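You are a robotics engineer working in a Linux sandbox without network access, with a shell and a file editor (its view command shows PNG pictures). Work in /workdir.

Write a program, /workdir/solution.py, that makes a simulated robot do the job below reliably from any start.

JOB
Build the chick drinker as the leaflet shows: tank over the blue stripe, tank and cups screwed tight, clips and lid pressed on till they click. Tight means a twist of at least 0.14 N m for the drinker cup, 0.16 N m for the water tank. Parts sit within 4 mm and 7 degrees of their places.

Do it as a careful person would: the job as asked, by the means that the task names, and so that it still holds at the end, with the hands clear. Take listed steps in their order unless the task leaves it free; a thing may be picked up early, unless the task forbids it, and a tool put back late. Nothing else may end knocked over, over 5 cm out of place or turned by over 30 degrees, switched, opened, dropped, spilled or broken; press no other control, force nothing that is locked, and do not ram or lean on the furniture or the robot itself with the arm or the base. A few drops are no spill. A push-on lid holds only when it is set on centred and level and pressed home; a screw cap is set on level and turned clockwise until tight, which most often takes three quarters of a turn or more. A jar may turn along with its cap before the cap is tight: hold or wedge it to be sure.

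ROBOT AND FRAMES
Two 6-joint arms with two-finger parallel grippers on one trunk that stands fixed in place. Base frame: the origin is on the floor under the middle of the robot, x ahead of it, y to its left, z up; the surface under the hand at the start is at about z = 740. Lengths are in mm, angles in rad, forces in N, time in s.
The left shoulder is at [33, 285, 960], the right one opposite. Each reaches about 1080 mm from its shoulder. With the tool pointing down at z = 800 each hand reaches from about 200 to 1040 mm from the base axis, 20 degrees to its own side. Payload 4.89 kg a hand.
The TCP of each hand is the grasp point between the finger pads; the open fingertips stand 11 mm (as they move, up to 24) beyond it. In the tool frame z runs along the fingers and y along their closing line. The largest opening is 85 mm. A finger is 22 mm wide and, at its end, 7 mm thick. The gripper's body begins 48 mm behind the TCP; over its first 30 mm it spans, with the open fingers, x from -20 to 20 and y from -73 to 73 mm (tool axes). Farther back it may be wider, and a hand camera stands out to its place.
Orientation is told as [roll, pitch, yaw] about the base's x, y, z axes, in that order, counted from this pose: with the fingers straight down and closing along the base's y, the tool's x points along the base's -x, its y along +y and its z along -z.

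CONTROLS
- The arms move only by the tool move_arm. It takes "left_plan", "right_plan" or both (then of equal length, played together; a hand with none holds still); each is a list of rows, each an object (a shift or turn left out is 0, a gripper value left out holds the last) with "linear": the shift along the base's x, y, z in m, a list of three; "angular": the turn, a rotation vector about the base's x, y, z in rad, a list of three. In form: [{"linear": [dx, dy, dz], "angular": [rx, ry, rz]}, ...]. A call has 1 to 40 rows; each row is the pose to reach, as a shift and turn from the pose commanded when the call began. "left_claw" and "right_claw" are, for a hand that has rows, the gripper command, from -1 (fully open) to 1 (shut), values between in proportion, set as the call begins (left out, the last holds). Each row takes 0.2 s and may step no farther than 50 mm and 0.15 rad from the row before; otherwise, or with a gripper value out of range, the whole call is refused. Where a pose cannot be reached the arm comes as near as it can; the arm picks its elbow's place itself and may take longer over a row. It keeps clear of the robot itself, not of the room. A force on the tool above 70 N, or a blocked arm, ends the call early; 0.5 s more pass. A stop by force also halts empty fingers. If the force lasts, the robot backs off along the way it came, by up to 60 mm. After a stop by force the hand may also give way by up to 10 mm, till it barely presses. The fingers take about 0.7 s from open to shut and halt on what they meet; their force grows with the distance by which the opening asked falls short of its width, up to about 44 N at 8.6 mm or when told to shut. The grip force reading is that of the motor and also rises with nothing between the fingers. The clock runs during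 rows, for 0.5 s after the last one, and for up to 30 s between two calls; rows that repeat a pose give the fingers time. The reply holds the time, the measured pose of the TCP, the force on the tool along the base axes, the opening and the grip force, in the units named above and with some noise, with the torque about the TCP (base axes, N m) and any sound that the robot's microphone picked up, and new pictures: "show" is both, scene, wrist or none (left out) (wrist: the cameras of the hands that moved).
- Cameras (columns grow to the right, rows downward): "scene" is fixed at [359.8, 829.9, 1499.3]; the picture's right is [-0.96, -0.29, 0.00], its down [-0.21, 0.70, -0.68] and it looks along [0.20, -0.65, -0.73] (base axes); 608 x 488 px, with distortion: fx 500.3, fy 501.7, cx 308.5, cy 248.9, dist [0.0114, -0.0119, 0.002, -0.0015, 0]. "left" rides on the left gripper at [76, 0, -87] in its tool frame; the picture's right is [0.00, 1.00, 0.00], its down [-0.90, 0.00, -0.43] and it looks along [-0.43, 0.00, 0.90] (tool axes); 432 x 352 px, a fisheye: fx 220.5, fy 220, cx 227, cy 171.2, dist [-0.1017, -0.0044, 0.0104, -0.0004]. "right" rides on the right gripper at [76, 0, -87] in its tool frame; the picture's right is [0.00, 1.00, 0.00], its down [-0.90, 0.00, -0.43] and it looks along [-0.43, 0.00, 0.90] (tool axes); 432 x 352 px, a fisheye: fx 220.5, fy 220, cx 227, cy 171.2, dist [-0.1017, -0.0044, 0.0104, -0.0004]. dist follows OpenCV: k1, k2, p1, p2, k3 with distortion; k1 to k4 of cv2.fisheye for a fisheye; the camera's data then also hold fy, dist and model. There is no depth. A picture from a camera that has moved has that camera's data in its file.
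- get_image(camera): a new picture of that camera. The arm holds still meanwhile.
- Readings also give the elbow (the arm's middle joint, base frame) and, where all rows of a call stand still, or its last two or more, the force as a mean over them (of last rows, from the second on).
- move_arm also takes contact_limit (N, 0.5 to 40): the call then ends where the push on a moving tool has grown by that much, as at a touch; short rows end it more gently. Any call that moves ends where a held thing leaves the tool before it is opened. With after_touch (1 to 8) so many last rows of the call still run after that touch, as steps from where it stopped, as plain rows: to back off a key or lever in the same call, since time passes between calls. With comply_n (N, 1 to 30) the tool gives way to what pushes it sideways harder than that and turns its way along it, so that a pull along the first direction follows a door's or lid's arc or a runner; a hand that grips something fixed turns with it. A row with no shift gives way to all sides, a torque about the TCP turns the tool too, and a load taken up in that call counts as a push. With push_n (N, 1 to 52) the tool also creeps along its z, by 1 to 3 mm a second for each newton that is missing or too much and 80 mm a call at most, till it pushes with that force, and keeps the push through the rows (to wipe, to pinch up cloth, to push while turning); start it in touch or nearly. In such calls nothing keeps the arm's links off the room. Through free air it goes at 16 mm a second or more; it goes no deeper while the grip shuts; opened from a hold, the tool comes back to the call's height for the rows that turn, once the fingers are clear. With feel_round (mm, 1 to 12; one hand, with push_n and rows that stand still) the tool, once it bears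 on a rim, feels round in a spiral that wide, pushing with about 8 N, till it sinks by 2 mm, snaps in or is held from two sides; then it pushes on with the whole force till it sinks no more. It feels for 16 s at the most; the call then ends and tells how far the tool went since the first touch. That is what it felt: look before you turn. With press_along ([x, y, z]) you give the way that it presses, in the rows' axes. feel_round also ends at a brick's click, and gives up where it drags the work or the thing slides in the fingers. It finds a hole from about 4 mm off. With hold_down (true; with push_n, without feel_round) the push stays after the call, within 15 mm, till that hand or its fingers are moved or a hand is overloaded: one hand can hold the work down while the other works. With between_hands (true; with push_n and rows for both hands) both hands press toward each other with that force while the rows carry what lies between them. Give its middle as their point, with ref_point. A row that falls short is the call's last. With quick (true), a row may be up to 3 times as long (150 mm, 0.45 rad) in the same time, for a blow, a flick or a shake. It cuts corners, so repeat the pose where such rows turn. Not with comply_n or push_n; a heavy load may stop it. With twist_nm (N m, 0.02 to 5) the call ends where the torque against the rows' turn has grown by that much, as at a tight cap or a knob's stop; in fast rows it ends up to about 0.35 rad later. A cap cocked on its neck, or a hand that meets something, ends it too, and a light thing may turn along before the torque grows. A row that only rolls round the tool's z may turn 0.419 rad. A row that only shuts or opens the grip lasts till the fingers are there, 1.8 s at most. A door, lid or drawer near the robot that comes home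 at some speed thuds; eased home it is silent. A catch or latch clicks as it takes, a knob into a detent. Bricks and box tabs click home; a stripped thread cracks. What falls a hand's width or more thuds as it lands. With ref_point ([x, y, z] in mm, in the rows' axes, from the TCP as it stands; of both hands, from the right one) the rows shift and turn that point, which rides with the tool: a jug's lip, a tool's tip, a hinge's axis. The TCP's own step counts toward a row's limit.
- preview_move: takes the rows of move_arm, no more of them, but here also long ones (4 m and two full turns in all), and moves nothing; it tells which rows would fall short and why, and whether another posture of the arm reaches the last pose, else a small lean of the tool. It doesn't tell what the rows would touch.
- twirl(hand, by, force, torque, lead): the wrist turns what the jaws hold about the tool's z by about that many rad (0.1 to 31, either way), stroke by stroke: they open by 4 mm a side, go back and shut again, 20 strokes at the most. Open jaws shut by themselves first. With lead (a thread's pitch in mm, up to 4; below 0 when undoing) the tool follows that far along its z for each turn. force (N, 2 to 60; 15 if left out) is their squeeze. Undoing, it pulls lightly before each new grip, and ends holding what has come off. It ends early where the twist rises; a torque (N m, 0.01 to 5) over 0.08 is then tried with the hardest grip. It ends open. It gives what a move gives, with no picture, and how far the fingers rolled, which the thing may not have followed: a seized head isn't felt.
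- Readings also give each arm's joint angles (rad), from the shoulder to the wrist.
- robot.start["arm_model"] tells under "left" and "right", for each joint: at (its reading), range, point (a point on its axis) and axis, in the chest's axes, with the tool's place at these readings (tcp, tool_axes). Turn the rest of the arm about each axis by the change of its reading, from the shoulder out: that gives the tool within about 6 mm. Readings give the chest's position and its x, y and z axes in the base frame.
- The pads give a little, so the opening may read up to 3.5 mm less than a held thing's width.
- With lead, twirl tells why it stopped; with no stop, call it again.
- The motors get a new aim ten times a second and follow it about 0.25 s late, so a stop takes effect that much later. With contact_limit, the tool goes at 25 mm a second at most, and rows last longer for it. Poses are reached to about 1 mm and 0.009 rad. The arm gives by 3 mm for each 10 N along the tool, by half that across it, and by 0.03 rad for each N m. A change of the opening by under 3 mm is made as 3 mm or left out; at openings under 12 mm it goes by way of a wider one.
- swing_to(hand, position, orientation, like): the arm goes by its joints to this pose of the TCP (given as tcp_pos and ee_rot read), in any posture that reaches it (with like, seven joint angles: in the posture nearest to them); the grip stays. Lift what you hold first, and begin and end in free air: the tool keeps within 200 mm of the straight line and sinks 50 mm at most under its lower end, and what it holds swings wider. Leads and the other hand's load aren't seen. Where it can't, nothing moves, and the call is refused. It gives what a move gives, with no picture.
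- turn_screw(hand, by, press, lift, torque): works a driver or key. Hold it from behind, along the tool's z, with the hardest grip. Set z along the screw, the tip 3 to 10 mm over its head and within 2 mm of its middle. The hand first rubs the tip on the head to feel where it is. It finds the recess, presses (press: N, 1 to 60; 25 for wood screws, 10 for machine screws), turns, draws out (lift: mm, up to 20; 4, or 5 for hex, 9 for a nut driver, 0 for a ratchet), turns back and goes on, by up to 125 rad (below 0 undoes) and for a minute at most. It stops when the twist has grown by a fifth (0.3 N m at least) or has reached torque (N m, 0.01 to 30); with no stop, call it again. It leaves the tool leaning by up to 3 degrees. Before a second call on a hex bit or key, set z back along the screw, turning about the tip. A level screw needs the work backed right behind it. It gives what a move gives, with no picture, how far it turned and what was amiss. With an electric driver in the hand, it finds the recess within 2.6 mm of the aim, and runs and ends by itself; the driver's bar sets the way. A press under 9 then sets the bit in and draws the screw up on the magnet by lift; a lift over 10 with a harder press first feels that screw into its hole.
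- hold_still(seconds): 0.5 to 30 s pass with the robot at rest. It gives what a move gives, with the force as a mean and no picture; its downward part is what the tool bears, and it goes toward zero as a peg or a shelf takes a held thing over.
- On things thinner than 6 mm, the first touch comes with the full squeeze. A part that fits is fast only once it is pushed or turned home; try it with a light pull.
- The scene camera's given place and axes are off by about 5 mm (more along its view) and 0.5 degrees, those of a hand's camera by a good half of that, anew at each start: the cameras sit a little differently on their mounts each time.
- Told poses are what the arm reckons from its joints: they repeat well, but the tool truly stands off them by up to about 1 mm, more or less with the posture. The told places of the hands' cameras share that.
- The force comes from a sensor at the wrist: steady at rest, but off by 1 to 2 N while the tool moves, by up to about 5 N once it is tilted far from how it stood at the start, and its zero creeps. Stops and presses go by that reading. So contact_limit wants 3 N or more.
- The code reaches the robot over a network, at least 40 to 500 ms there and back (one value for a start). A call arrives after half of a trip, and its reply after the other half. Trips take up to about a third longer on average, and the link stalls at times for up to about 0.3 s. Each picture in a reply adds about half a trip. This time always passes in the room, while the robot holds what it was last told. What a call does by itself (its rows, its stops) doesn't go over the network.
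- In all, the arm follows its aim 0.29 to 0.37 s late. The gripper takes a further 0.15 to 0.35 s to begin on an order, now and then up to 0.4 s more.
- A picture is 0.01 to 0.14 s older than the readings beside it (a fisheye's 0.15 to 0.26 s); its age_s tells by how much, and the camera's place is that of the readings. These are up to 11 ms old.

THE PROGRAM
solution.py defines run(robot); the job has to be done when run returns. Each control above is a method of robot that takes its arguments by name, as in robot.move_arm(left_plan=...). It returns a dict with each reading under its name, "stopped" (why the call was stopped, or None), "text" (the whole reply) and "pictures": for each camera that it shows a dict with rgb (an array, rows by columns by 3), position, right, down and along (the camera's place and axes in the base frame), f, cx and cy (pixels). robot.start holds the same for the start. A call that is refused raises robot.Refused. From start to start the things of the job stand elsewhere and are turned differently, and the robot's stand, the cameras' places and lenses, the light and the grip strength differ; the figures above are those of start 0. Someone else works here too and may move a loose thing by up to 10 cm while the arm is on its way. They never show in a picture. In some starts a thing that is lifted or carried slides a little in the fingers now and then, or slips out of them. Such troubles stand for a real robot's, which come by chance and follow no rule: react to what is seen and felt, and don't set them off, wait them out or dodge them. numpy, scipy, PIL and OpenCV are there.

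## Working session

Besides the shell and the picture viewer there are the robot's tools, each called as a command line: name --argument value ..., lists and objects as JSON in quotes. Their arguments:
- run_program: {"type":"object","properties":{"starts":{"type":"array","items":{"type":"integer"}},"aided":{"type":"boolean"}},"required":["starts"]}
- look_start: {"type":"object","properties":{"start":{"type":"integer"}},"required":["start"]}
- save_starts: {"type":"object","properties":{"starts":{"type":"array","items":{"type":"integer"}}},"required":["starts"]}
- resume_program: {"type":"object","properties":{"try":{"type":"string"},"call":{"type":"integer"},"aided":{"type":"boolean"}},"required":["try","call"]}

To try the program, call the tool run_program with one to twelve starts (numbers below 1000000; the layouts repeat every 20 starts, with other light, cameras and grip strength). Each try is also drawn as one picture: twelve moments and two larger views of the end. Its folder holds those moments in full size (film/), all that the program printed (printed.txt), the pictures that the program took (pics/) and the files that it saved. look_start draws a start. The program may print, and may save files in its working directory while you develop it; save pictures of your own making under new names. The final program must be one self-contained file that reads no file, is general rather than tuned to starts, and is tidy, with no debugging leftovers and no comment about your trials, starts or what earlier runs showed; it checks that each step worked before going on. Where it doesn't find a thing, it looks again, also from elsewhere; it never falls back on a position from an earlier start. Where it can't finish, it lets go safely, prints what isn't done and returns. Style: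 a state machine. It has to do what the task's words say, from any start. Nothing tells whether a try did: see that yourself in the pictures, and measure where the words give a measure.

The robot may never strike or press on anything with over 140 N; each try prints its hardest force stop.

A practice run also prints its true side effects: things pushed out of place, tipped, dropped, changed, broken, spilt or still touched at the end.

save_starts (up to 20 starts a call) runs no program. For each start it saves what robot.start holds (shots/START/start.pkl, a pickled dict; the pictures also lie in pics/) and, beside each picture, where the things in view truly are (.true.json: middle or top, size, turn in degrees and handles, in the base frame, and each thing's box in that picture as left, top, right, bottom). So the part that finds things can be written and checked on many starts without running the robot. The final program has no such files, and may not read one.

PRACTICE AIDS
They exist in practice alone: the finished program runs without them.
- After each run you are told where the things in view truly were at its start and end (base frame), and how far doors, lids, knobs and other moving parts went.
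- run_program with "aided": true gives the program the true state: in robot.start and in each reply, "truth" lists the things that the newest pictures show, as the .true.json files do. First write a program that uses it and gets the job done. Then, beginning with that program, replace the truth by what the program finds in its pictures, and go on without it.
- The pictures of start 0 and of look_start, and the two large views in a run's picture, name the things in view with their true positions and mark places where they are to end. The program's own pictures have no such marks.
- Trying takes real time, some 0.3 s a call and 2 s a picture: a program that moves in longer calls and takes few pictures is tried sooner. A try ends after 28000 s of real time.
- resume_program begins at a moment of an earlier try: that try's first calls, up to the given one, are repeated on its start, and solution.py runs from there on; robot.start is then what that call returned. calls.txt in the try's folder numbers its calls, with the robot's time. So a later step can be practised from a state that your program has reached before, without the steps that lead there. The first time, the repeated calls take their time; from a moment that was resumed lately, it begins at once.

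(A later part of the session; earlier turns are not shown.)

```bash
cd /workdir; cat src/d_job.py
```

```text
# --------------------------------------------------------------------------- the state machine

class State(enum.Enum):
    SURVEY = enum.auto()  # look over the table and find the things
    CALIBRATE = enum.auto()  # learn how the hand cameras sit
    PLAN = enum.auto()  # choose the next seat, part, arm and grasp
    SEARCH = enum.auto()  # look again, from elsewhere, for what is missing
    INSPECT = enum.auto()  # see how a part lies that was dropped or has gone astray
    APPROACH = enum.auto()  # measure the part from close by
    GRASP = enum.auto()
    SET_DOWN = enum.auto()  # put the part on the table, to be taken anew
    ALIGN = enum.auto()  # carry the part over its seat and measure both
    INSERT = enum.auto()
    PRESS = enum.auto()  # till it clicks
    SCREW = enum.auto()  # till it is tight
    RELEASE = enum.auto()  # let go, and see that the part sits in its place
    TEND = enum.auto()  # push a part home again that may have worked loose
    RECOVER = enum.auto()  # get clear after a trouble
    FINISH = enum.auto()  # draw the hands back and report
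    DONE = enum.auto()


class Job:
    """The state machine: each state is the method of its name, which returns the next state."""
    TIGHT = 0.28  # N m
    MOST_TRIES = 10  # for one seat
    MOST_SEARCHES = 4  # in a row
    MOST_TROUBLES = 25

    def __init__(self, robot):
        self.sounds = []
        self.arms = [Arm(robot, side, self.sounds) for side in ('right', 'left')]
        self.world = World()
        self.planner = Planner(self.world, self.arms)
        self.seats = []
        self.seat = self.pick = self.landing = None
        self.views = []
        self.loosened = []  # the seats to tend
        self.suspects = []  # kinds of missing parts, and places to inspect for them
        self.measured = None  # the part that was measured from where the arm now stands
        self.searches = self.troubles = self.approaches = self.insertions = 0
        self.stood = True  # whether the part in hand stood upright when it was taken
        self.calibrated = False
        self.lead = np.array([700, 100, TABLE])  # where the last missing thing was last known to be

    def run(self):
        state = State.SURVEY
        while state is not State.DONE:
            try:
                log(state.name, self.seat and self.seat.part)  #DBG
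                state = getattr(self, state.name.lower())()
            except Trouble as trouble:
                log('TROUBLE', trouble)  #DBG
                print(f'{state.name.lower()}: {trouble}')
                self.troubles += 1
                state = State.RECOVER if self.troubles < self.MOST_TROUBLES else State.FINISH

    # Moves that several states share.

    def parking(self, arm):
        return tool_pose(440, 580 * arm.sign, TABLE + 320, 0)

    def travel(self, arm, goal, width=None):
        """Takes an arm to the goal by a clear route, after parking the other one."""
        for other in self.arms:
            if other is not arm and norm(other.pose.origin - self.parking(other).origin) > 30:
                self.follow_route(other, self.parking(other))
        self.arm = arm
        self.follow_route(arm, goal, width)

    def follow_route(self, arm, goal, width=None):
        self.measured = None
        for pose in self.planner.route(arm, goal, max(arm.width, width or 0)):
            arm.move(pose, rest=2 * (pose is goal), width=width)

    def look_from(self, arm, goal, width=None):
        self.travel(arm, goal, width)
        return arm.look()

    def look_round(self, place, rise):
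        """Views of a place from several sides, taken at least rise over it."""
        for arm in sorted(self.arms, key=lambda arm: norm(arm.shoulder - place)):
            if len(poses := self.planner.vantages(arm, place, rise)) > 1:
                return [self.look_from(arm, pose, Arm.OPEN) for pose in poses]
        return []

    def let_go(self, arm, host):
        """Leaves the load on the host (None: the table) and draws the hand up off it."""
        thing, arm.load = arm.load, None
        thing.attach(host)
        if arm.width < arm.load_width + Planner.SPREAD:
            arm.set_jaws(arm.load_width + Planner.SPREAD)
        arm.move(arm.pose * Frame(-UP * Planner.RISE), 25, 2)

    def measure_load(self, view):
        """Follows a held part that has slid down in the fingers."""
        thing = self.arm.load
        before = thing.offset
        share = measure([view], thing, self.world.things, HELD)
        log('  held %.2f' % share, before.inner(thing.offset.origin), len(Outline(view, thing, self.world.things)))  #DBG
        if share < 0.4 or before.inner(thing.offset.origin)[2] > -1.5:
            thing.offset = before

    def measure_seat(self, view, seat):
        """Measures the stand and the seat's bearer; tells whether the seat is where it was."""
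        world, before = self.world, seat.pose.origin
        stand, = world.all('stand')
        share = measure([view], stand, world.things, SLIDING * (1, 1, 1, 1, 1, 0.2))
        log('  stand %.2f' % share, stand.pose, seat.pose.origin - before)  #DBG
        if share < 0.45:
            snapshot(self, view, 'lost', stand)  #DBG
            high = self.planner.raised(self.arm, self.arm.pose, self.arm.pose.origin[2] + 110)
            if not world.locate([view, self.look_from(self.arm, high)], stand):
                raise Trouble('the stand is not where it was')
            return False
        if seat.bearer is not stand:
            adjust([view], [seat.bearer], world.things, SEATED * 0.3, reaches=(1.5, 1.5))
        snapshot(self, view, 'seat', stand)  #DBG
        return norm(seat.pose.origin - before) < 15

    def line_up(self, seat, hold):
        """Brings the tool before the seat; gives its pose with the part home, and the way there."""
        arm, place = self.arm, seat.pose * self.landing.turn
        tool, way = place * hold.inverse(), place.axes @ seat.way
        entry = tool.shifted(-way * (seat.depth + 5))
        arm.move(entry.shifted(UP * (arm.pose.origin[2] - entry.origin[2])), 25)
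        arm.settle(entry)
        return tool, way

    def back_out(self, seat, tool, way):
        """Goes back by the way that line_up and the push after it came."""
        entry = tool.shifted(-way * (seat.depth + 5))
        self.arm.move(entry, 10)
        self.arm.move(entry.shifted(UP * (self.landing.lookout.origin[2] - entry.origin[2])), 25)

    def snap_in(self, seat):
        """Presses harder and harder, up to the seat's limit; tells whether there was a click."""
        arm, heard = self.arm, len(self.sounds)
        for _ in range(14):
            arm.nudge(-UP * 1.5)
            if {'snap', 'click'} & set(self.sounds[heard:]):
                return True
            if arm.force[2] > seat.snap:
                break
        return False

    def check_seat(self, seat):
        """Looks whether the seat's part is in its place, also from elsewhere; if not, it is lost."""
        world, part = self.world, seat.thing
        view = self.arm.look()
        snapshot(self, view, 'done', part)  #DBG
        if not world.confirm(view, part):
            if not any(world.confirm(view, part) for view in self.look_round(part.middle, 90)):
                print(f'the {seat.part} is not in its place')
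                world.forget(part)
                seat.thing = None

    def overview(self, variant):
        """Views of the whole table; each variant takes them from somewhat different poses."""
        views = []
        shift, turn = 45 * np.sin(2.4 * variant), 0.6 * np.sin(1.7 * variant)
        for arm in self.arms:
            for x, y, yaw, lean in ((520, 420, 0, 0), (730, 400, 0, 0.3), (760, 330, 1.9, 0),
                                    (730, 100, -0.3, 0.3), (520, 70, 0, 0)):
                pose = tool_pose(x - abs(shift), 70 + arm.sign * (y + shift), TABLE + 325,
                                 arm.sign * yaw + turn) * Frame(axes=turned([0, -lean, 0]))
                pose = self.planner.raised(arm, pose, TABLE + 325)
                views.append(self.look_from(arm, pose, Arm.OPEN))
        return views

    # The states.

    def survey(self):
        for arm in self.arms:
            arm.move(self.planner.raised(arm, arm.pose, TABLE + 325))
        self.views = self.overview(0)
        top = TopView(self.views, World.AREA)
        landmarks = [Thing(KINDS[name], pose) for name in ('cup', 'float', 'strainer', 'lid')
                     for pose in itertools.islice(top.find(KINDS[name]), KINDS[name].count)]
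        adjust(self.views, landmarks, landmarks, SLIDING, [arm.camera for arm in self.arms], (6, 4, 3, 2))
        self.world.discover(self.views)
        log('  found', self.world.things, 'missing', [k.name for k in self.world.missing()])  #DBG
        return State.PLAN

    def calibrate(self):
        """Looks at one part from three sides with each hand, and fits the cameras to all views."""
        world, close = self.world, []
        for arm in self.arms[::-1]:
            parts = [thing for thing in world.things if thing.kind.name in ('cup', 'float', 'lid', 'stand')]
            for part in sorted(parts, key=lambda part: norm(part.middle - (600, 200 * arm.sign, TABLE))):
                x, y, _ = part.middle
                heading = arm.heading(tool_pose(x, y, TABLE, 0))
                poses = [tool_pose(x, y, TABLE + part.kind.bounds.high[2] + 65, heading + roll)
                         * Frame((-ahead, 0, 0)) for roll, ahead in ((2.1, 0), (0, 20), (-2.1, 0))]
                if self.planner.clearance(arm, poses, Arm.OPEN) > 25:
                    close += [self.look_from(arm, pose, Arm.OPEN) for pose in poses]
                    break
        for view in close:
            world.review(view)
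        parts = [thing for thing in world.things if thing.kind.name != 'leaflet']
        adjust(self.views + close, parts, world.things, SLIDING, [arm.camera for arm in self.arms],
               (4, 3, 2, 1.5, 1.5))
        log('  cameras', [(a.camera.error.origin, 100 * turn_of(a.camera.error.axes)) for a in self.arms])  #DBG
        pickle.dump([(v.camera is self.arms[0].camera, v.lens, v.tool.origin, v.tool.axes, v.width) for v in self.views + close], open('views.pkl', 'wb'))  #DBG
        self.calibrated, self.views, self.searches = True, [], 0
        return State.PLAN

    def plan(self):
        world = self.world
        missing = [kind.name for kind in world.missing()]
        if not missing or world.leads:
            self.searches = 0
        if missing and self.searches < self.MOST_SEARCHES:
            return State.SEARCH
        if 'stand' in missing:
            return State.FINISH
        if not self.calibrated:
            return State.CALIBRATE
        self.seats = self.seats or leaflet_steps(world.all('stand')[0])
        if 'pop' in self.sounds:
            self.sounds.clear()
            self.loosened = [seat for seat in self.seats if seat.thing and seat.poke]
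        if self.loosened:
            return State.TEND
        self.seat = next((seat for seat in self.seats if not seat.thing), None)
        if not self.seat or self.seat.tries >= self.MOST_TRIES:
            return State.FINISH
        self.pick = self.early_fetch() or self.choose_pick(self.seat) or self.clear_way()
        if not self.pick:
            print(f'plan: found no way to take a {self.seat.part} to its place')
            return State.FINISH
        pick = self.pick
        log('  pick', pick.arm.side, pick.thing, pick.grip, pick.tool, 'score %.1f' % pick.score, 'spot', pick.spot)  #DBG
        if self.measured is pick.thing and self.arm is pick.arm:
            way = pick.arm.pose.inverse() * pick.lookout
            if norm(way.origin) < 12 and norm(turn_of(way.axes)) < 0.3:
                return State.GRASP
        return State.APPROACH

    def choose_pick(self, seat):
        """A pick for this seat: straight there if possible, else by way of the table."""
        planner, parts = self.planner, self.world.loose(seat.part)
        if self.measured in parts and self.approaches > 1:
            parts = [self.measured]
        parts.sort(key=lambda part: (part is not self.measured, norm(part.middle - seat.pose.origin)))
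        deliveries = planner.deliveries(parts[0], seat) if parts else []
        picks = (way(part, deliveries) for way in (planner.direct, planner.relay) for part in parts)
        return next(filter(None, picks), None)

    def relay_later_part(self, part):
        seat = next(seat for seat in self.seats if not seat.thing and seat.part == part.kind.name)
        return self.planner.relay(part, self.planner.deliveries(part, seat))

    def clear_way(self):
        """A pick that takes away a later part which bars the present step."""
        things = self.world.things
        places = np.array([self.seat.pose.origin, *(part.middle for part in self.world.loose(self.seat.part))])
        for part in sorted(self.world.loose(), key=lambda part: part.distance(places).min()):
            if part.kind.name != self.seat.part and part.distance(places).min() < 170:
                things.remove(part)
                barred = self.choose_pick(self.seat)
                things.append(part)
                if barred and (pick := self.relay_later_part(part)):
                    return pick
        return None

    def early_fetch(self):
        """Before the tank goes on, a pick that brings up a later part which it would bar."""
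        if self.seat.part != 'tank':
            return None
        things, pick = self.world.things, None
        for seat in self.seats[self.seats.index(self.seat) + 1:]:
            for part in self.world.loose(seat.part):
                deliveries = self.planner.deliveries(part, seat)
                things.append(Thing(KINDS['tank'], self.seat.pose))
                if not pick and not self.planner.direct(part, deliveries):
                    pick = self.planner.relay(part, deliveries)
                things.pop()
        return pick

    def search(self):
        world = self.world
        leads, world.leads = world.leads, []
        self.searches += 1
        self.lead = np.mean(leads, 0) if leads else self.lead
        if leads and self.calibrated:
            views = self.look_round(np.array([*self.lead[:2], TABLE]), 290)
            window = window_round(self.lead, 400)
        else:
            views, window = self.overview(self.searches), World.AREA
        for view in views:
            world.review(view)
        if not self.calibrated:
            world.discover(views)
            return State.PLAN
        self.suspects = [(kind, place) for kind in world.missing() if kind.grips for place in
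                         Stray(kind, views, world.things).places(window, self.lead)[:2 + self.searches]]
        pack(self, views, 'search')  #DBG
        return State.INSPECT

    def inspect(self):
        world = self.world
        self.suspects = [suspect for suspect in self.suspects if suspect[0] in world.missing()]
        if not self.suspects:
            return State.PLAN
        kind, place = self.suspects.pop(0)
        views = self.look_round(place, 35 + min(80, norm(kind.bounds.high - kind.middle)))
        pack(self, views, 'inspect', kind, place)  #DBG
        part = world.identify(views, kind, place) if views else None
        for seat in self.seats if part else ():
            if seat.takes(part):
                part.attach(seat.bearer, seat.pose)
                seat.thing = part
                self.loosened += [seat] * bool(seat.poke)
        return State.INSPECT

    def approach(self):
        pick = self.pick
        self.approaches += 1
        if self.approaches % 5 == 0:
            self.seat.tries += 1
        view = self.look_from(pick.arm, pick.lookout, pick.grip.width + Planner.SPREAD)
        if self.world.locate([view], pick.thing):
            self.measured = pick.thing
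            self.world.review(view)
        else:
            self.world.forget(pick.thing)
        snapshot(self, view, 'pick', pick.thing)  #DBG
        return State.PLAN

    def grasp(self):
        pick, arm = self.pick, self.arm
        self.approaches = self.insertions = 0
        self.seat.tries += 1
        self.measured = None
        arm.settle(pick.tool * Frame(-UP * 42), pick.grip.width + Planner.SPREAD)
        arm.feel(pick.tool.origin - arm.pose.origin, 8, 5)
        if norm(pick.tool.origin - arm.pose.origin) > 4:
            self.world.forget(pick.thing)
            raise Trouble(f'the fingers met something on the way to the {pick.thing.kind.name}')
        arm.set_jaws(0)
        if abs(arm.width - pick.grip.width) > 4:
            arm.set_jaws(max(arm.width, pick.grip.width) + Planner.SPREAD)
            self.world.forget(pick.thing)
            raise Trouble(f'the jaws did not shut on the {pick.thing.kind.name}')
        # The jaws centre the part and turn it their way; in the other two directions it stays put.
        miss = pick.tool.inner(arm.pose.origin) * (1, 0, 1)
        self.stood = pick.thing.stands
        pick.thing.attach(arm, arm.pose * pick.hold.shifted(-miss))
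        arm.load, arm.load_width, arm.last_held = pick.thing, arm.width, arm.pose.origin
        aside = self.planner.escape(arm)
        if aside.any():
            log('  escape', aside)  #DBG
            arm.move(arm.pose.shifted(aside + 4 * UP), 8)
        arm.move(pick.lookout.shifted(aside), 20)
        return State.SET_DOWN if pick.spot else State.ALIGN

    def set_down(self):
        arm, thing = self.arm, self.arm.load
        planned, self.pick.spot = self.pick.spot, None
        spot = planned or self.planner.spot(arm, thing, thing.offset, arm.width, [])
        if not spot:
            return State.FINISH
        view = self.look_from(arm, (spot * thing.offset.inverse()).shifted(UP * 60))
        self.measure_load(view)
        self.world.review(view)
        snapshot(self, view, 'down', thing)  #DBG
        for above, limit, step in ((10, 6, 5), (-6, 4, 2)):
            if arm.feel(spot.origin + UP * above - thing.pose.origin, limit, step):
                break
        if thing.pose.origin[2] > spot.origin[2] + 7:
            self.planner.blocked.append(spot)
            raise Trouble(f'the {thing.kind.name} did not come to rest on the table')
        self.let_go(arm, None)
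        thing.straighten()
        if not (planned and self.stood and thing.stands):
            self.world.forget(thing)
        return State.PLAN

    def align(self):
        arm, thing = self.arm, self.arm.load
        self.landing = self.planner.landing(arm, thing, thing.offset, arm.width, self.seat)
        if not self.landing or self.insertions >= 4:
            return State.SET_DOWN
        self.insertions += 1
        view = self.look_from(arm, self.landing.lookout)
        self.measure_load(view)
        return State.INSERT if self.measure_seat(view, self.seat) else State.ALIGN

    def insert(self):
        arm, seat, thing = self.arm, self.seat, self.arm.load
        tool, way = self.line_up(seat, thing.offset)

        def short():
            return (tool.origin - arm.pose.origin) @ way - seat.proud

        arm.feel(way * (short() + (4 if seat.pitch else 1.5)), 4, 2)
        log('  short %.1f' % short(), 'aside', tool.inner(arm.pose.origin))  #DBG
        found = short() < (6 if seat.pitch else 1.2)
        if not found and not seat.pitch and arm.feel_round(way):
            found = short() < 3 + seat.depth / 5
            log('  short %.1f' % short(), 'aside', tool.inner(arm.pose.origin))  #DBG
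            arm.move(Frame(thing.pose.origin, (tool * thing.offset).axes) * thing.offset.inverse())
        if found:
            return State.PRESS if seat.snap else State.SCREW if seat.pitch else State.RELEASE
        self.back_out(seat, tool, way)
        return State.ALIGN

    def press(self):
        if self.snap_in(self.seat):
            return State.RELEASE
        self.arm.move(self.arm.pose.shifted(UP * 60), 10)
        return State.ALIGN

    def screw(self):
        arm, seat = self.arm, self.seat
        needed, rolled = FULL * seat.proud / seat.pitch, 0.0
        self.loosened = [seat for seat in self.seats if seat.part == 'plug']
        for _ in range(3):
            angle, tight = arm.twirl(max(needed + 4 - rolled, 8), self.TIGHT, seat.pitch)
            rolled += angle
            if tight:
                break
        log('  rolled', rolled, tight)  #DBG
        if tight and rolled > needed - 5:
            return State.RELEASE
        for _ in range(3):
            arm.twirl(-needed - 4, 2 * self.TIGHT, seat.pitch)
            if arm.width < arm.load_width + 3:
                if not arm.feel(UP * 12, 4, 1):
                    return State.ALIGN
                break
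        self.let_go(arm, seat.bearer)
        print(f'screw: the {seat.part} goes neither on nor off')
        return State.FINISH

    def release(self):
        arm, seat, thing = self.arm, self.seat, self.arm.load
        seat.thing = thing
        self.let_go(arm, seat.bearer)
        thing.pose = seat.pose * self.landing.turn
        if not (seat.snap or seat.pitch):
            self.check_seat(seat)
        if seat is self.seats[-1]:
            self.loosened = [seat for seat in self.seats if seat.part == 'plug']
        return State.PLAN

    def tend(self):
        seat = self.loosened[0]
        deliveries = self.planner.deliveries(seat.thing, seat, seat.poke) if seat.thing else []
        if not deliveries:
            self.loosened.remove(seat)
            return State.PLAN
        arm, hold, self.landing = max(deliveries, key=lambda delivery: (
            delivery[2].score - 30 * delivery[1].lean + 10 * (delivery[0] is self.arm)))
        view = self.look_from(arm, self.landing.lookout, 0)
        if not self.measure_seat(view, seat):
            raise Trouble('the stand has moved')
        tool, way = self.line_up(seat, hold)
        touched = arm.feel(way * (seat.depth + 9), 3.5, 1)
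        if touched and seat.snap:
            self.snap_in(seat)
        short = (tool.origin - arm.pose.origin) @ way
        log('  tend', arm.side, 'lean %.2f' % hold.lean, 'short %.1f' % short, touched)  #DBG
        self.back_out(seat, tool, way)
        if not touched or short > 3:
            arm.move(self.landing.lookout, width=50)
            self.check_seat(seat)
            raise Trouble(f'the {seat.part} was not felt in its place')
        self.loosened.remove(seat)
        return State.PLAN

    def recover(self):
        arm, self.measured = self.arm, None
        if arm.dropped:
            log('  dropped', arm.load, 'last held', arm.last_held)  #DBG
            self.world.forget(arm.load)
            self.world.leads.append(arm.last_held)
            arm.load = None
        height = min(arm.pose.origin[2] + Planner.RISE, TABLE + 400)
        arm.move(self.planner.raised(arm, arm.pose, height), 20)
        return State.SET_DOWN if arm.load else State.PLAN

    def finish(self):
        with contextlib.suppress(Trouble):
            arm = self.arm
            if arm.load:
                arm.feel(UP * (TABLE - 10 - arm.load.pose.origin[2]), 4)
                self.let_go(arm, None)
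        for arm in self.arms:
            with contextlib.suppress(Trouble):
                self.follow_route(arm, self.parking(arm), Arm.OPEN)
        undone = [seat.part for seat in self.seats if not seat.thing or seat in self.loosened]
        if undone or not self.seats:
            print(f'Not done: {", ".join(undone) or "everything"}.')
        else:
            print('The drinker is built.')
        return State.DONE


def run(robot):
    Job(robot).run()


def snapshot(job, view, tag, thing):  #DBG
    things = [(t.kind.name, t.pose.origin, t.pose.axes, job.world.things.index(t.host) if t.host in job.world.things else -1 - isinstance(t.host, Arm)) for t in job.world.things]  #DBG
    pickle.dump(dict(pic=view.lens, tool=(view.tool.origin, view.tool.axes), width=view.width, error=(view.camera.error.origin, view.camera.error.axes), tints=view.camera.tints, things=things, truth=Arm.truth, index=job.world.things.index(thing) if thing in job.world.things else None), open('s%03d_%s_%s.pkl' % (Arm.calls, tag, (thing if tag == 'tend' else job.pick.thing).kind.name), 'wb'))  #DBG
    for t in {thing} | ({job.pick.thing} if tag != 'tend' else set()):  #DBG
        g = [g for g in Arm.truth if g['name'].split()[-1] == t.kind.name]  #DBG
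        if g:  #DBG
            g = min(g, key=lambda g: norm(t.middle - g['centre']))  #DBG
            log('  truth', t, 'off', t.pose.outer((t.kind.bounds.low + t.kind.bounds.high) / 2) - g['centre'], 'yaw', g['yaw'], 'tilt', g['tilt'])  #DBG


def pack(job, views, tag, kind=None, place=None):  #DBG
    names = [kind.name] if kind else [k.name for k in job.world.missing()]  #DBG
    truth = [g for g in Arm.truth if g['name'].split()[-1] in names and all(norm(t.middle - g['centre']) > 8 for t in job.world.things)]  #DBG
    log('  truths', [(g['name'].split()[-1], g['centre'], g['yaw'], g['tilt']) for g in truth], 'suspects', [(k.name, p) for k, p in job.suspects] if not kind else place)  #DBG
    pickle.dump(dict(views=[dict(pic=v.lens, tool=(v.tool.origin, v.tool.axes), width=v.width, error=(v.camera.error.origin, v.camera.error.axes), tints=v.camera.tints) for v in views], names=names, truth=truth, place=place, lead=job.lead, things=[(t.kind.name, t.pose.origin, t.pose.axes) for t in job.world.things]), open('%s%03d.pkl' % (tag, Arm.calls), 'wb'))  #DBG
```

```bash
cd /workdir; cat src/b_vision.py
```

```text
# -------------------------------------------------------------------------------------- seeing

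FIELD = 1.0  # the greatest angle from its axis at which a hand camera sees


def ramp(value, none, full):
    return np.clip((value - none) / (full - none), 0, 1).astype(np.float32)


def paint(image, pixels, value):
    """Fills the convex hull of the pixels."""
    cv2.fillConvexPoly(image, cv2.convexHull((16 * pixels).astype(np.int32)), value, shift=4)


class Camera:
    """What is learnt of one hand camera: the error of its told place, and the table's tint."""

    def __init__(self):
        self.error = Frame()
        self.tints = []


class View:
    """One picture of a hand camera, with the fingers as they stood."""

    def __init__(self, camera, picture, tool, width):
        self.camera, self.lens = camera, picture
        axes = np.array([picture[axis] for axis in ('right', 'down', 'along')]).T
        self.told = Frame(picture['position'], Rotation.from_matrix(axes).as_matrix())
        self.image = cv2.GaussianBlur(picture['rgb'].astype(np.float32), (0, 0), 0.6)
        red, green, blue = cv2.split(np.log(cv2.GaussianBlur(self.image, (0, 0), 0.5) + 4))
        self.tint = cv2.merge([red - green, blue - green, green])
        balls = finger_balls(round(width))
        self.fingers = tool.outer(balls[:, :3]), balls[:, 3]
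        self.colours = {}
        self.tool, self.width = tool, width  #DBG
        if tool.origin[2] > TABLE + 200:
            self.note_table_tint()

    @property
    def pose(self):
        return self.told * self.camera.error

    def bent(self, angle):
        """Where the fisheye shows a ray at this angle from its axis, in focal lengths."""
        return angle * np.polyval([*self.lens['dist'][::-1], 1], angle * angle)

    def project(self, points):
        """The pixels at which points appear, and whether they lie within the fisheye's field."""
        x, y, z = np.moveaxis(self.pose.inner(points), -1, 0)
        aside = np.hypot(x, y) + 1e-9
        angle = np.arctan2(aside, z)
        scale = self.bent(angle) / aside
        column = x * scale * self.lens['f'] + self.lens['cx']
        row = y * scale * self.lens['fy'] + self.lens['cy']
        rows, columns = self.image.shape[:2]
        within = (angle < FIELD) & (abs(column - columns / 2) < columns / 2 - 5)
        return np.stack([column, row], -1), within & (abs(row - rows / 2) < rows / 2 - 5)

    @staticmethod
    def sample(image, pixels):
        """The image's values at a two-dimensional array of pixels."""
        return cv2.remap(image, pixels.astype(np.float32), None, cv2.INTER_LINEAR)

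    def unmasked(self):
        """An image that is 1 where the room shows and 0 where the gripper does."""
        image = np.ones(self.image.shape[:2], np.float32)
        around = np.array(np.meshgrid(*[(-1, -0.5, 0, 0.5, 1)] * 3)).reshape(3, -1).T + 1e-6
        around /= norm(around, axis=1, keepdims=True)
        for middle, radius in zip(*self.fingers):
            paint(image, self.project(middle + (radius + 3) * around)[0], 0)
        return image * (self.rays()[..., 2] > np.cos(FIELD))

    def shows(self, points, things):
        """Which points lie in the picture, hidden neither by the fingers nor by the things."""
        eye = self.pose.origin
        shown = self.project(points)[1]
        middles, radii = self.fingers
        length = norm(points - eye, axis=1, keepdims=True)
        ahead = (points - eye) / length @ (middles - eye).T
        slack = (radii + 1) ** 2 - (((middles - eye) ** 2).sum(1) - ahead ** 2)
        shown &= ~((slack > 0) & (ahead - np.sqrt(abs(slack)) < length)).any(1)
        for thing in things:
            if shown.any():
                shown[shown] = thing.depth(eye, points[shown]) > 1
        return shown

    def rays(self, crop=np.s_[:, :]):
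        """The way that each pixel of a crop looks, in the camera's axes."""
        row, column = (index[crop] for index in np.indices(self.image.shape[:2]))
        x = (column - self.lens['cx']) / self.lens['f']
        y = (row - self.lens['cy']) / self.lens['fy']
        aside, angles = np.hypot(x, y) + 1e-9, np.linspace(0, 1.5, 150)
        angle = np.interp(aside, self.bent(angles), angles)
        return np.dstack([x / aside * np.sin(angle), y / aside * np.sin(angle), np.cos(angle)])

    def silhouette(self, thing, things):
        """Masks of the thing's visible pixels and of a rim round them, and the share that shows."""
        inside, rim = np.zeros((2, *self.image.shape[:2]), bool)
        pixels, within = self.project(thing.pose.outer(thing.kind.hull))
        if within.mean() < 0.3:
            return inside, rim, 0.0
        (left, top), (right, bottom) = np.maximum(pixels.min(0) - 14, 0), pixels.max(0) + 14
        crop = np.s_[int(top):int(bottom), int(left):int(right)]
        rays = self.rays(crop)
        points, eye = self.pose.outer(1500 * rays.reshape(-1, 3)), self.pose.origin
        depth = thing.depth(eye, points).reshape(rays.shape[:2])
        shape = np.isfinite(depth)
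        clear = self.unmasked[crop] > 0
        away = cv2.distanceTransform((~shape).astype(np.uint8), cv2.DIST_L2, 3)
        inside[crop], rim[crop] = shape & clear, (away > 1.2) & (away < 5) & clear
        for other in things:
            if other is not thing and other.kind.name != 'leaflet':
                other_depth = other.depth(eye, points).reshape(shape.shape)
                rim[crop] &= np.isinf(other_depth)
                inside[crop] &= depth < other_depth
        return inside, rim, inside.sum() / max(1, shape.sum())

    def note_table_tint(self):
        x, y = np.meshgrid(np.arange(450, 900, 10), np.arange(-350, 550, 10))
        pixels, within = self.project(np.dstack([x, y, np.full(x.shape, TABLE)]))
        within &= self.sample(self.unmasked, pixels) > 0.5
        if within.sum() > 500:
            self.camera.tints.append(np.median(self.sample(self.tint, pixels)[within], 0))

    def colour(self, name):
        """An image of how much each pixel has the named colour, judged against the table's."""
        if name not in self.colours:
            red, blue, light = cv2.split(self.tint - np.median(self.camera.tints, 0))
            warmth = 1 + 1.26 * red - 1.7 * blue  # 0 for grey, 1 for the table's brown
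            hue = 0.8 * red + 0.6 * blue  # above 0 towards red, below 0 towards green
            tan = ramp(abs(hue), 0.35, 0.2)
            plain = tan * ramp(abs(warmth + 0.1), 0.75, 0.45)
            black = tan * ramp(light, -0.05, -0.35) * ramp(warmth, 1.3, 0.8)
            table = tan * ramp(warmth, 0.35, 0.6) * ramp(light, 0.6, 0.35) * (1 - black)
            self.colours[name] = dict(
                table=table,
                black=black,
                red=ramp(hue, 0.2, 0.4),
                yellow=ramp(hue, -0.2, -0.4) * ramp(warmth, 1.2, 1.6) * ramp(light, 0, 0.3),
                green=ramp(hue, -0.25, -0.55) * ramp(warmth, 1.8, 1.3),
                blue=ramp(warmth, -0.6, -1.1),
                grey=plain * ramp(light, -0.9, -0.3) * ramp(light, 0.8, 0.5),
                dull=tan * ramp(warmth, 0.75, 0.45) * ramp(light, 0.8, 0.5),
                pale=plain * ramp(light, -0.8, -0.3),
                light=plain * ramp(light, 0.1, 0.4),
                paper=(1 - table) * ramp(light, 0.2, 0.7))[name].astype(np.float32)
        return self.colours[name]

    def evidence(self, colour, things, level):
        """An image of how far each pixel speaks for (1) or against (-1) a stray thing's colour.

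        Known faces tell nothing if they have that colour, and little if they reach over the
        level at which the thing lies, since they may hide it.
        """
        faces, floors = np.zeros(self.image.shape[:2], np.uint8), [-1.0]
        solids = [(thing.pose.outer(solid.hull)[:, 2].max(), thing, solid)
                  for thing in things for solid in thing.kind.solids]
        for top, thing, solid in sorted(solids, key=first):
            for points in (solid.hull, solid.hull[solid.hull[:, 2] == solid.high[2]]):
                pixels, within = self.project(thing.pose.outer(points))
                if within.any():
                    paint(faces, pixels, 255 if thing.kind.name == 'leaflet' else len(floors))
                    floors.append(-0.2 if top > level else -1.0)
        image = self.colour(colour)
        alike = np.bincount(faces.flat, image.flat, 256) > 0.3 * np.bincount(faces.flat, None, 256)
        alike[0], alike[255] = False, True
        mute = cv2.dilate(alike[faces].astype(np.uint8), np.ones((5, 5))) > 0
        image = np.maximum(2 * image - 1, np.resize(floors, 256)[faces])
        return (image * self.unmasked * ~mute).astype(np.float32)


class TopView:
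    """Pictures laid over each other as seen from straight above, within a window (x0, x1, y0, y1)."""
    CELL = 2.5

    def __init__(self, views, window):
        self.views = views
        self.x, self.y = np.meshgrid(np.arange(*window[:2], self.CELL),
                                     np.arange(*window[2:], self.CELL), indexing='ij')
        self.layers = {}

    def blend(self, images, z, prior):
        """One image a view, as a mean for each cell at height z; nearer views count more."""
        points = np.dstack([self.x, self.y, np.full(self.x.shape, TABLE + z)]).astype(np.float32)
        total, weights = 0.01 * prior, 0.01
        for view, image in zip(self.views, images):
            pixels, within = view.project(points)
            nearness = (400 / norm(points - view.pose.origin, axis=-1)) ** 4
            weight = within * view.sample(view.unmasked, pixels) * nearness
            total, weights = total + weight * view.sample(image, pixels), weights + weight
        return (total / weights).astype(np.float32)

    def layer(self, colour, z):
        """How much each cell at height z over the table has the colour."""
        if (colour, z) not in self.layers:
            self.layers[colour, z] = self.blend([view.colour(colour) for view in self.views], z, 0.3)
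        return self.layers[colour, z]

    def likeness(self, kind, yaw):
        """How well the kind's marks agree with the pictures at each cell, from 0 to 1."""
        score = 1.0
        for mark in kind.marks:
            size = max(norm(np.maximum(-solid.low, solid.high)[:2]) for solid in mark.solids)
            count = int((size + 16) / self.CELL)
            steps = np.arange(-count, count + 1) * self.CELL
            x, y = np.meshgrid(steps, steps, indexing='ij')
            points = Frame.upright(0, 0, 0, yaw).inner(np.dstack([x, y, 0 * x]))
            distance = np.min([solid.flat_distance(points) for solid in mark.solids], 0)
            near, far = mark.band or (-np.inf, -1)
            kernel = np.clip(np.minimum(distance - near, far - distance) / self.CELL + 0.5, 0, 1)
            share = cv2.filter2D(self.layer(mark.colour, mark.z), -1, kernel / kernel.sum(),
                                 borderType=cv2.BORDER_REPLICATE)
            score = score * (1 - mark.weight + mark.weight * share)
        return score

    def find(self, kind):
        """The poses in which such a thing may stand, the likeliest first."""
        yaws = [0.0]
        if kind.name == 'leaflet':
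            yaws = np.arange(-0.5, 0.5, 0.02)
        elif kind.period:
            yaws = np.arange(0, kind.period, max(0.06, 4 / kind.radius))
        best, best_yaw = np.zeros((2, *self.x.shape))
        for yaw in yaws:
            score = self.likeness(kind, yaw)
            best_yaw[score > best] = yaw
            best = np.maximum(best, score)
        while best.max() > 0.12:
            cell = np.unravel_index(best.argmax(), best.shape)
            yield Frame.upright(self.x[cell], self.y[cell], TABLE, best_yaw[cell])
            best[np.hypot(self.x - self.x[cell], self.y - self.y[cell]) < kind.radius + 10] = 0


# How far a fit may shift (mm) and turn (rad) a thing, along and about its own axes.
SLIDING = np.array([8, 8, 0, 0, 0, 0.2])
SEATED = np.array([3, 3, 0, 0, 0, 0.01])
TUMBLED = np.array([2, 2, 2, 0.1, 0.1, 0.1])
HELD = np.array([0, 0, 7, 0, 0, 0])
MOUNTED_CAMERA = np.array([4, 4, 4, 0.01, 0.01, 0.01])


class Outline:
    """The edge points of a thing, and of all it bears, that a view should show."""

    def __init__(self, view, root, things):
        self.view, self.root = view, root
        points, tangents = [], []
        for thing in things:
            if thing.rests_on(root):
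                pose = thing.pose
                for solid in thing.kind.solids:
                    places, ways = solid.edges(pose.inner(view.pose.origin))
                    clear = (places[:, 2] > solid.low[2]) | solid.foot | (pose.tilt > 0.4)
                    points.append(pose.outer(places[clear]))
                    tangents.append(ways[clear] @ pose.axes.T)
        points, tangents = np.vstack(points), np.vstack(tangents)
        pixels = view.project(points)[0]
        along = view.project(points + tangents)[0] - pixels
        length = norm(along, axis=1)
        shown = view.shows(points, things) & (length > 0.25)
        self.points, self.pixels = points[shown], pixels[shown]
        self.along = along[shown] / length[shown, None]
        self.across = self.along[:, ::-1] * (-1, 1)
        flow = [view.project(self.points + 0.1 * axis)[0] - self.pixels for axis in np.eye(3)]
        self.flow = 10 * np.stack([(way * self.across).sum(1) for way in flow], 1)

    def __len__(self):
        return len(self.points)

    def lever(self, frame):
        """How many pixels across its edge each point moves for each twist of the frame."""
        moment = np.cross(self.points - frame.origin, self.flow)
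        return np.hstack([self.flow @ frame.axes, moment @ frame.axes])

    def contrast(self, reach):
        """Offsets across the edges, in half pixels up to reach, and the contrast at each."""
        offsets = np.arange(-reach - 1, reach + 1.1, 0.5)
        line = self.pixels[:, None] + offsets[:, None] * self.across[:, None]
        profile = sum(self.view.sample(self.view.image, line + aside * self.along[:, None])
                      for aside in (-1, 0, 1)) / 3
        return offsets[1:-1], norm(profile[:, 2:] - profile[:, :-2], axis=-1)

    def misses(self, reach):
        """How many pixels off each point the clearest edge lies; NaN where there is none."""
        offsets, contrast = self.contrast(reach)
        peak = contrast[:, 1:-1].argmax(1) + 1
        before, top, after = (contrast[np.arange(len(peak)), peak + step] for step in (-1, 0, 1))
        fine = 0.25 * (before - after) / np.minimum(before - 2 * top + after, -1e-6)
        return np.where((top >= before) & (top >= after) & (top > 5), offsets[peak] + fine, np.nan)

    def hits(self):
        """Which of the points have an edge close by."""
        return abs(self.misses(1.5)) < 0.9 if len(self) else np.zeros(0, bool)


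def scan(views, thing, things, freedom):
< truncated lines 301-311 >
...array(np.meshgrid(*grids)).reshape(6, -1).T
    index = np.clip(np.round((twists @ lever.T + 30.5) * 2), 0, contrast.shape[1] - 1).astype(int)
    score = np.sqrt(np.minimum(contrast, 40))[np.arange(len(lever)), index].mean(1)
    score -= 0.05 * ((twists / np.maximum(freedom, 1e-9)) ** 2).sum(1)
    thing.pose = thing.pose.nudged(twists[score.argmax()])


def adjust(views, movers, things, freedom, cameras=(), reaches=(2.5, 2, 1.5, 1.5)):
    """Fits the movers' poses, and the cameras' errors, to the edges in the views."""
    unknowns = [*movers, *cameras]
    spread = np.concatenate([freedom] * len(movers) + [MOUNTED_CAMERA] * len(cameras))
    spread[5:6 * len(movers):6] *= [bool(thing.kind.period) for thing in movers]
    moved = np.zeros(len(spread))
    for reach in reaches:
        rows, misses = [np.zeros((0, len(spread)))], [np.zeros(0)]
        for view in views:
            for index, thing in enumerate(movers):
                outline = Outline(view, thing, things)
                if len(outline) >= 12:
                    row = np.zeros((len(outline), len(unknowns), 6))
                    row[:, index] = outline.lever(thing.pose)
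                    if cameras:
                        row[:, unknowns.index(view.camera)] = -outline.lever(view.pose)
                    rows.append(row.reshape(len(outline), -1) * spread)
                    misses.append(outline.misses(reach))
        rows, misses = np.vstack(rows), np.concatenate(misses)
        rows, misses = rows[np.isfinite(misses)], misses[np.isfinite(misses)]
        step = np.zeros(len(spread))
        for _ in range(5):
            weights = 1 / (1 + ((misses - rows @ step) / (reach / 3)) ** 2)
            step = np.linalg.solve(rows.T * weights @ rows + np.eye(len(step)),
                                   rows.T @ (weights * misses) - moved)
        moved += step
        for unknown, twist in zip(unknowns, (step * spread).reshape(-1, 6)):
            if unknown in cameras:
                unknown.error = unknown.error.nudged(twist)
            else:
                unknown.pose = unknown.pose.nudged(twist)


def agreement(views, thing, things):
    """The share of the thing's edges that the views show in their places."""
    hits = np.concatenate([Outline(view, thing, things).hits() for view in views])
    return hits.mean() if len(hits) >= 12 else 0.0


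def measure(views, thing, things, freedom):
    """Fits one thing to the views and tells how well its edges then agree with them."""
    freedom = freedom * (1, 1, 1, 1, 1, bool(thing.kind.period))
    scan(views, thing, things, freedom)
    adjust(views, [thing], things, freedom)
    return agreement(views, thing, things)


def presence(views, thing, things):
    """How clearly the thing's colour fills its silhouette and no more: at best 1."""
    scores, weights = [], []
    for view in views:
        inside, rim, share = view.silhouette(thing, things)
        if share > 0.3 and rim.any():
            colour = view.colour(thing.kind.colour)
            scores.append(colour[inside].mean() - colour[rim].mean())
            weights.append(share / norm(thing.middle - view.pose.origin) ** 4)
    return np.average(scores, weights=weights) if scores else 0.0


def filling(view, thing, things):
    """The share of the thing's visible silhouette that has its colour."""
    inside = view.silhouette(thing, things)[0]
    return view.colour(thing.kind.colour)[inside].mean() if inside.sum() > 20 else 0.0


def badges_match(views, thing, things):
    """Whether those of the thing's badges that should show have their colour in some view."""
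    seen = []
    for colour, point in thing.kind.badges:
        point = thing.pose.outer(np.array([point], float))
        seen += [view.sample(view.colour(colour), view.project(point)[0][None]).item()
                 for view in views if view.shows(point, things).all()]
    return not seen or max(seen) > 0.3


def window_round(place, size):
    return place[0] - size, place[0] + size, place[1] - size, place[1] + size


class Stray:
    """A part that may lie anywhere and any way up, sought where its colour shows unexplained."""
    SHADED = dict(black='dull', grey='dull', light='pale')  # colours that take in all its sides
    TOPPLES = [(0, tilt, 0) for tilt in range(0, 181, 30)]  # in degrees; all that round parts need
    ROLLS = [(0, -90, 0), (90, 0, 0), (-90, 0, 0)]

    def __init__(self, kind, views, things):
        self.kind, self.views, self.things = kind, views, things
        self.images = self.evidence(TABLE)
        self.random = np.random.default_rng(0)

    def evidence(self, level):
        colour = self.SHADED.get(self.kind.colour, self.kind.colour)
        return [view.evidence(colour, self.things, level) for view in self.views]

    def places(self, window, lead):
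        """The places where its middle may be, the likeliest and nearest to the lead first."""
        top, levels = TopView(self.views, window), np.arange(8, 150, 10)
        scores = np.array([cv2.GaussianBlur(top.blend(self.images, z, -1), (0, 0), 1.6) for z in levels])
        cells = np.array([np.dstack([top.x, top.y, np.full(top.x.shape, TABLE + z)]) for z in levels])
        ground = cv2.GaussianBlur(top.layer('table', 0), (0, 0), 4 + self.kind.bounds.high[0] / 4) > 0.35
        for stand in (thing for thing in self.things if thing.kind.name == 'stand'):
            ground |= stand.distance(cells[0]) < 40
        scores *= ground
        for thing in self.things if scores.max() > 0 else ():
            scores[scores > 0] *= thing.distance(cells[scores > 0]) > 0
        blobs, found = ndimage.label(scores > 0.2)[0], []
        for label, box in enumerate(ndimage.find_objects(blobs), 1):
            blob = scores[box] * (blobs[box] == label)
            core = cells[box][blob > 0.8 * blob.max()]
            bulk = min(1, np.count_nonzero(blob) / 60)
            found.append((bulk * blob.max() - norm(core.mean(0) - lead) / 900, core.mean(0)))
        log('      places', sorted(found, key=first, reverse=True)[:5])  #DBG
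        return [place for _, place in sorted(found, key=first, reverse=True)]

    def overlaps(self, poses):
        """For each pose, the evidence within the part's silhouettes and their area."""
        points = np.array([pose.outer(self.kind.hull) for pose in poses])
        ends = np.cumsum([len(solid.hull) for solid in self.kind.solids])[:-1]
        results = np.zeros((len(poses), 2))
        for view, image in zip(self.views, self.images):
            pixels = view.project(points)[0]
            corner = np.clip(pixels.min((0, 1)), 0, np.subtract(image.shape[::-1], 2)).astype(int)
            right, bottom = np.maximum(pixels.max((0, 1)).astype(int), corner) + 2
            crop = image[corner[1]:bottom, corner[0]:right]
            for result, hull in zip(results, pixels - corner):
                mask = np.zeros(crop.shape, np.uint8)
                for solid in np.split(hull, ends):
                    paint(mask, solid, 1)
                covered = crop[mask > 0]
                result += covered.sum(), np.count_nonzero(covered)
        return results

    def posed(self, middle, axes):
        """The pose with this middle and these axes, lifted out of the table."""
        pose = Frame(middle, axes) * Frame(-self.kind.middle)
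        return pose.shifted(UP * max(0, TABLE - pose.outer(self.kind.hull)[:, 2].min()))

    def climb(self, pose):
        """The best pose nearby, by random steps that get shorter."""
        reach = self.kind.bounds.high - self.kind.middle
        sizes = np.array([3 + reach / 6, np.minimum(0.3, 12 / norm(reach * (1 - np.eye(3)), axis=1))])
        for scale in np.geomspace(1, 0.1, 18):
            steps = self.random.normal(0, scale * sizes, (24, 2, 3))
            steps *= self.random.random(steps.shape) < 0.5
            poses = [self.posed(pose.outer(self.kind.middle + shift), pose.axes @ turned(turn))
                     for shift, turn in (0 * sizes, *steps)]
            overlap, pose = self.best(poses)
        return overlap, pose

    def best(self, poses):
        return max(zip(self.overlaps(poses)[:, 0], poses), key=first)

    def fit(self, place):
        """A score as that of World.rate, and the part as it lies near this place."""
        found, self.images = [], self.evidence(place[2] - 8)
        for _ in range(3):
            starts = [self.best([self.posed(place, turned(UP * yaw) @ turned(posture)) for yaw in yaws])
                      for posture in np.radians(self.TOPPLES + self.ROLLS * bool(self.kind.period))
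                      for yaws in np.arange(0, FULL, FULL / 48).reshape(4, -1)]
            found += [self.climb(pose) for _, pose in sorted(starts, key=first)[-20:]]
            place = max(found, key=first)[1].outer(self.kind.middle)
        parts, edges = [Thing(self.kind, pose) for _, pose in sorted(found, key=first)[-30:]], []
        for part in parts:
            things = [part, *self.things]
            adjust(self.views, [part], things, TUMBLED, reaches=(4, 3, 2, 1.5, 1.5))
            edges.append(agreement(self.views, part, things) * badges_match(self.views, part, things))
        evidence, area = self.overlaps([part.pose for part in parts]).T
        best = np.argmax(edges + 1.5 * evidence / area.mean().clip(1))
        log('      fits', ' | '.join('%d %.2f %.2f' % (np.degrees(p.pose.tilt), e, v / area.mean().clip(1)) for p, e, v in zip(parts, edges, evidence)))  #DBG
        return edges[best] + evidence[best] / max(area[best], 300), parts[best]


class World:
    """The things as far as they are known."""
    AREA = (280, 1260, -520, 760)
    CONVINCING = 1.05  # the least sum of agreeing edges and colour, each a share up to 1

    def __init__(self):
        self.things = []
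        self.bare = None  # the places of a grid over the area, and whether they showed bare table
        self.leads = []  # places near which a missing thing may be

    def all(self, name):
        return [thing for thing in self.things if thing.kind.name == name]

    def loose(self, name=None):
        """The parts that still stand on the table."""
        return [thing for thing in self.things
                if thing.kind.grips and not thing.host and name in (None, thing.kind.name)]

    def missing(self):
        return [kind for kind in KINDS.values() if len(self.all(kind.name)) < kind.count]

    def is_bare(self, place, radius):
        """Whether bare table was seen in a circle."""
        x, y, bare = self.bare
        return bare[np.hypot(x - place[0], y - place[1]) < radius].mean() > 0.85

    def is_vacant(self, place, but=None):
        others = [thing for thing in self.things if not thing.rests_on(but)]
        return all(thing.distance(place[None] + 12 * UP)[0] > 6 for thing in others)

    def rate(self, views, thing, pose):
        """Fits the thing to the views from about this pose; gives a score and the fitted pose."""
        views = sorted(views, key=lambda view: norm(view.pose.origin - pose.origin))
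        views = [view for view in views if view.project(pose.origin)[1]][:4]
        things = [thing, *(other for other in self.things if other is not thing)]
        before, results = thing.pose, [(0.0, pose)]
        for turn in (0, HALF) if thing.kind.period == FULL else (0,):
            thing.pose = pose * Frame.upright(0, 0, 0, turn)
            if views:
                score = measure(views, thing, things, SLIDING) + presence(views, thing, things)
                results.append((score * badges_match(views, thing, things), thing.pose))
                log('      rate', thing, '%.2f %.2f' % (score, results[-1][0]))  #DBG
        thing.pose = before
        return max(results, key=first)

    def discover(self, views):
        """Adds those of the missing things that the views show standing on the table."""
        top = TopView(views, self.AREA)
        self.bare = top.x, top.y, top.layer('table', 0)
        for kind in self.missing():
            wanted = kind.count - len(self.all(kind.name))
            poses = (pose for pose in top.find(kind) if self.is_vacant(pose.origin))
            if kind.name == 'leaflet':
                self.things += [Thing(kind, pose) for pose in itertools.islice(poses, 1)]
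                continue
            rated = [self.rate(views, Thing(kind, pose), pose)
                     for pose in itertools.islice(poses, wanted + 3)]
            for score, pose in sorted(rated, key=first, reverse=True)[:wanted]:
                if score > self.CONVINCING and self.is_vacant(pose.origin):
                    self.things.append(Thing(kind, pose))

    def identify(self, views, kind, lead):
        """Adds and gives a missing part that the views show near the lead, however it lies."""
        stray = Stray(kind, views, self.things)
        for place in stray.places(window_round(lead, 45 + kind.radius), lead)[:2]:
            score, part = stray.fit(place)
            part.straighten()
            log('  identified %.2f' % score, part, part.middle)  #DBG
            if score > 0.8 * self.CONVINCING:
                self.things.append(part)
                return part
        return None

    def locate(self, views, thing):
        """Measures a loose thing anew, also if it was moved; tells whether it was seen."""
        if not thing.stands:
            return max(filling(view, thing, self.things) for view in views) > 0.35
        rated = [self.rate(views, thing, thing.pose)]
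        if rated[0][0] < self.CONVINCING + 0.3:
            top = TopView(views, window_round(thing.pose.origin, 150 + thing.kind.radius))
            poses = (pose for pose in top.find(thing.kind) if self.is_vacant(pose.origin, thing))
            rated += [self.rate(views, thing, pose) for pose in itertools.islice(poses, 3)]
        score, pose = max(rated, key=first)
        if score > self.CONVINCING:
            thing.pose = pose
        return score > self.CONVINCING

    def review(self, view):
        """Follows or forgets the loose parts in whose place the view shows bare table."""
        for thing in self.loose():
            if norm(thing.middle - view.pose.origin) < 450:
                inside, _, share = view.silhouette(thing, self.things)
                if share > 0.7 and view.colour('table')[inside].mean() > 0.65:
                    log('   gone', thing)  #DBG
                    if not self.locate([view], thing):
                        self.forget(thing)

    def confirm(self, view, thing):
        """Whether the view shows a built-in part in its place."""
        place = thing.pose
        score = measure([view], thing, self.things, SEATED) + filling(view, thing, self.things)
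        log('  confirm %.2f' % score, 'colour %.2f' % filling(view, thing, self.things), place.inner(thing.pose.origin))  #DBG
        thing.pose = place
        return score > self.CONVINCING

    def forget(self, thing):
        self.things.remove(thing)
        self.leads.append(thing.middle)
```

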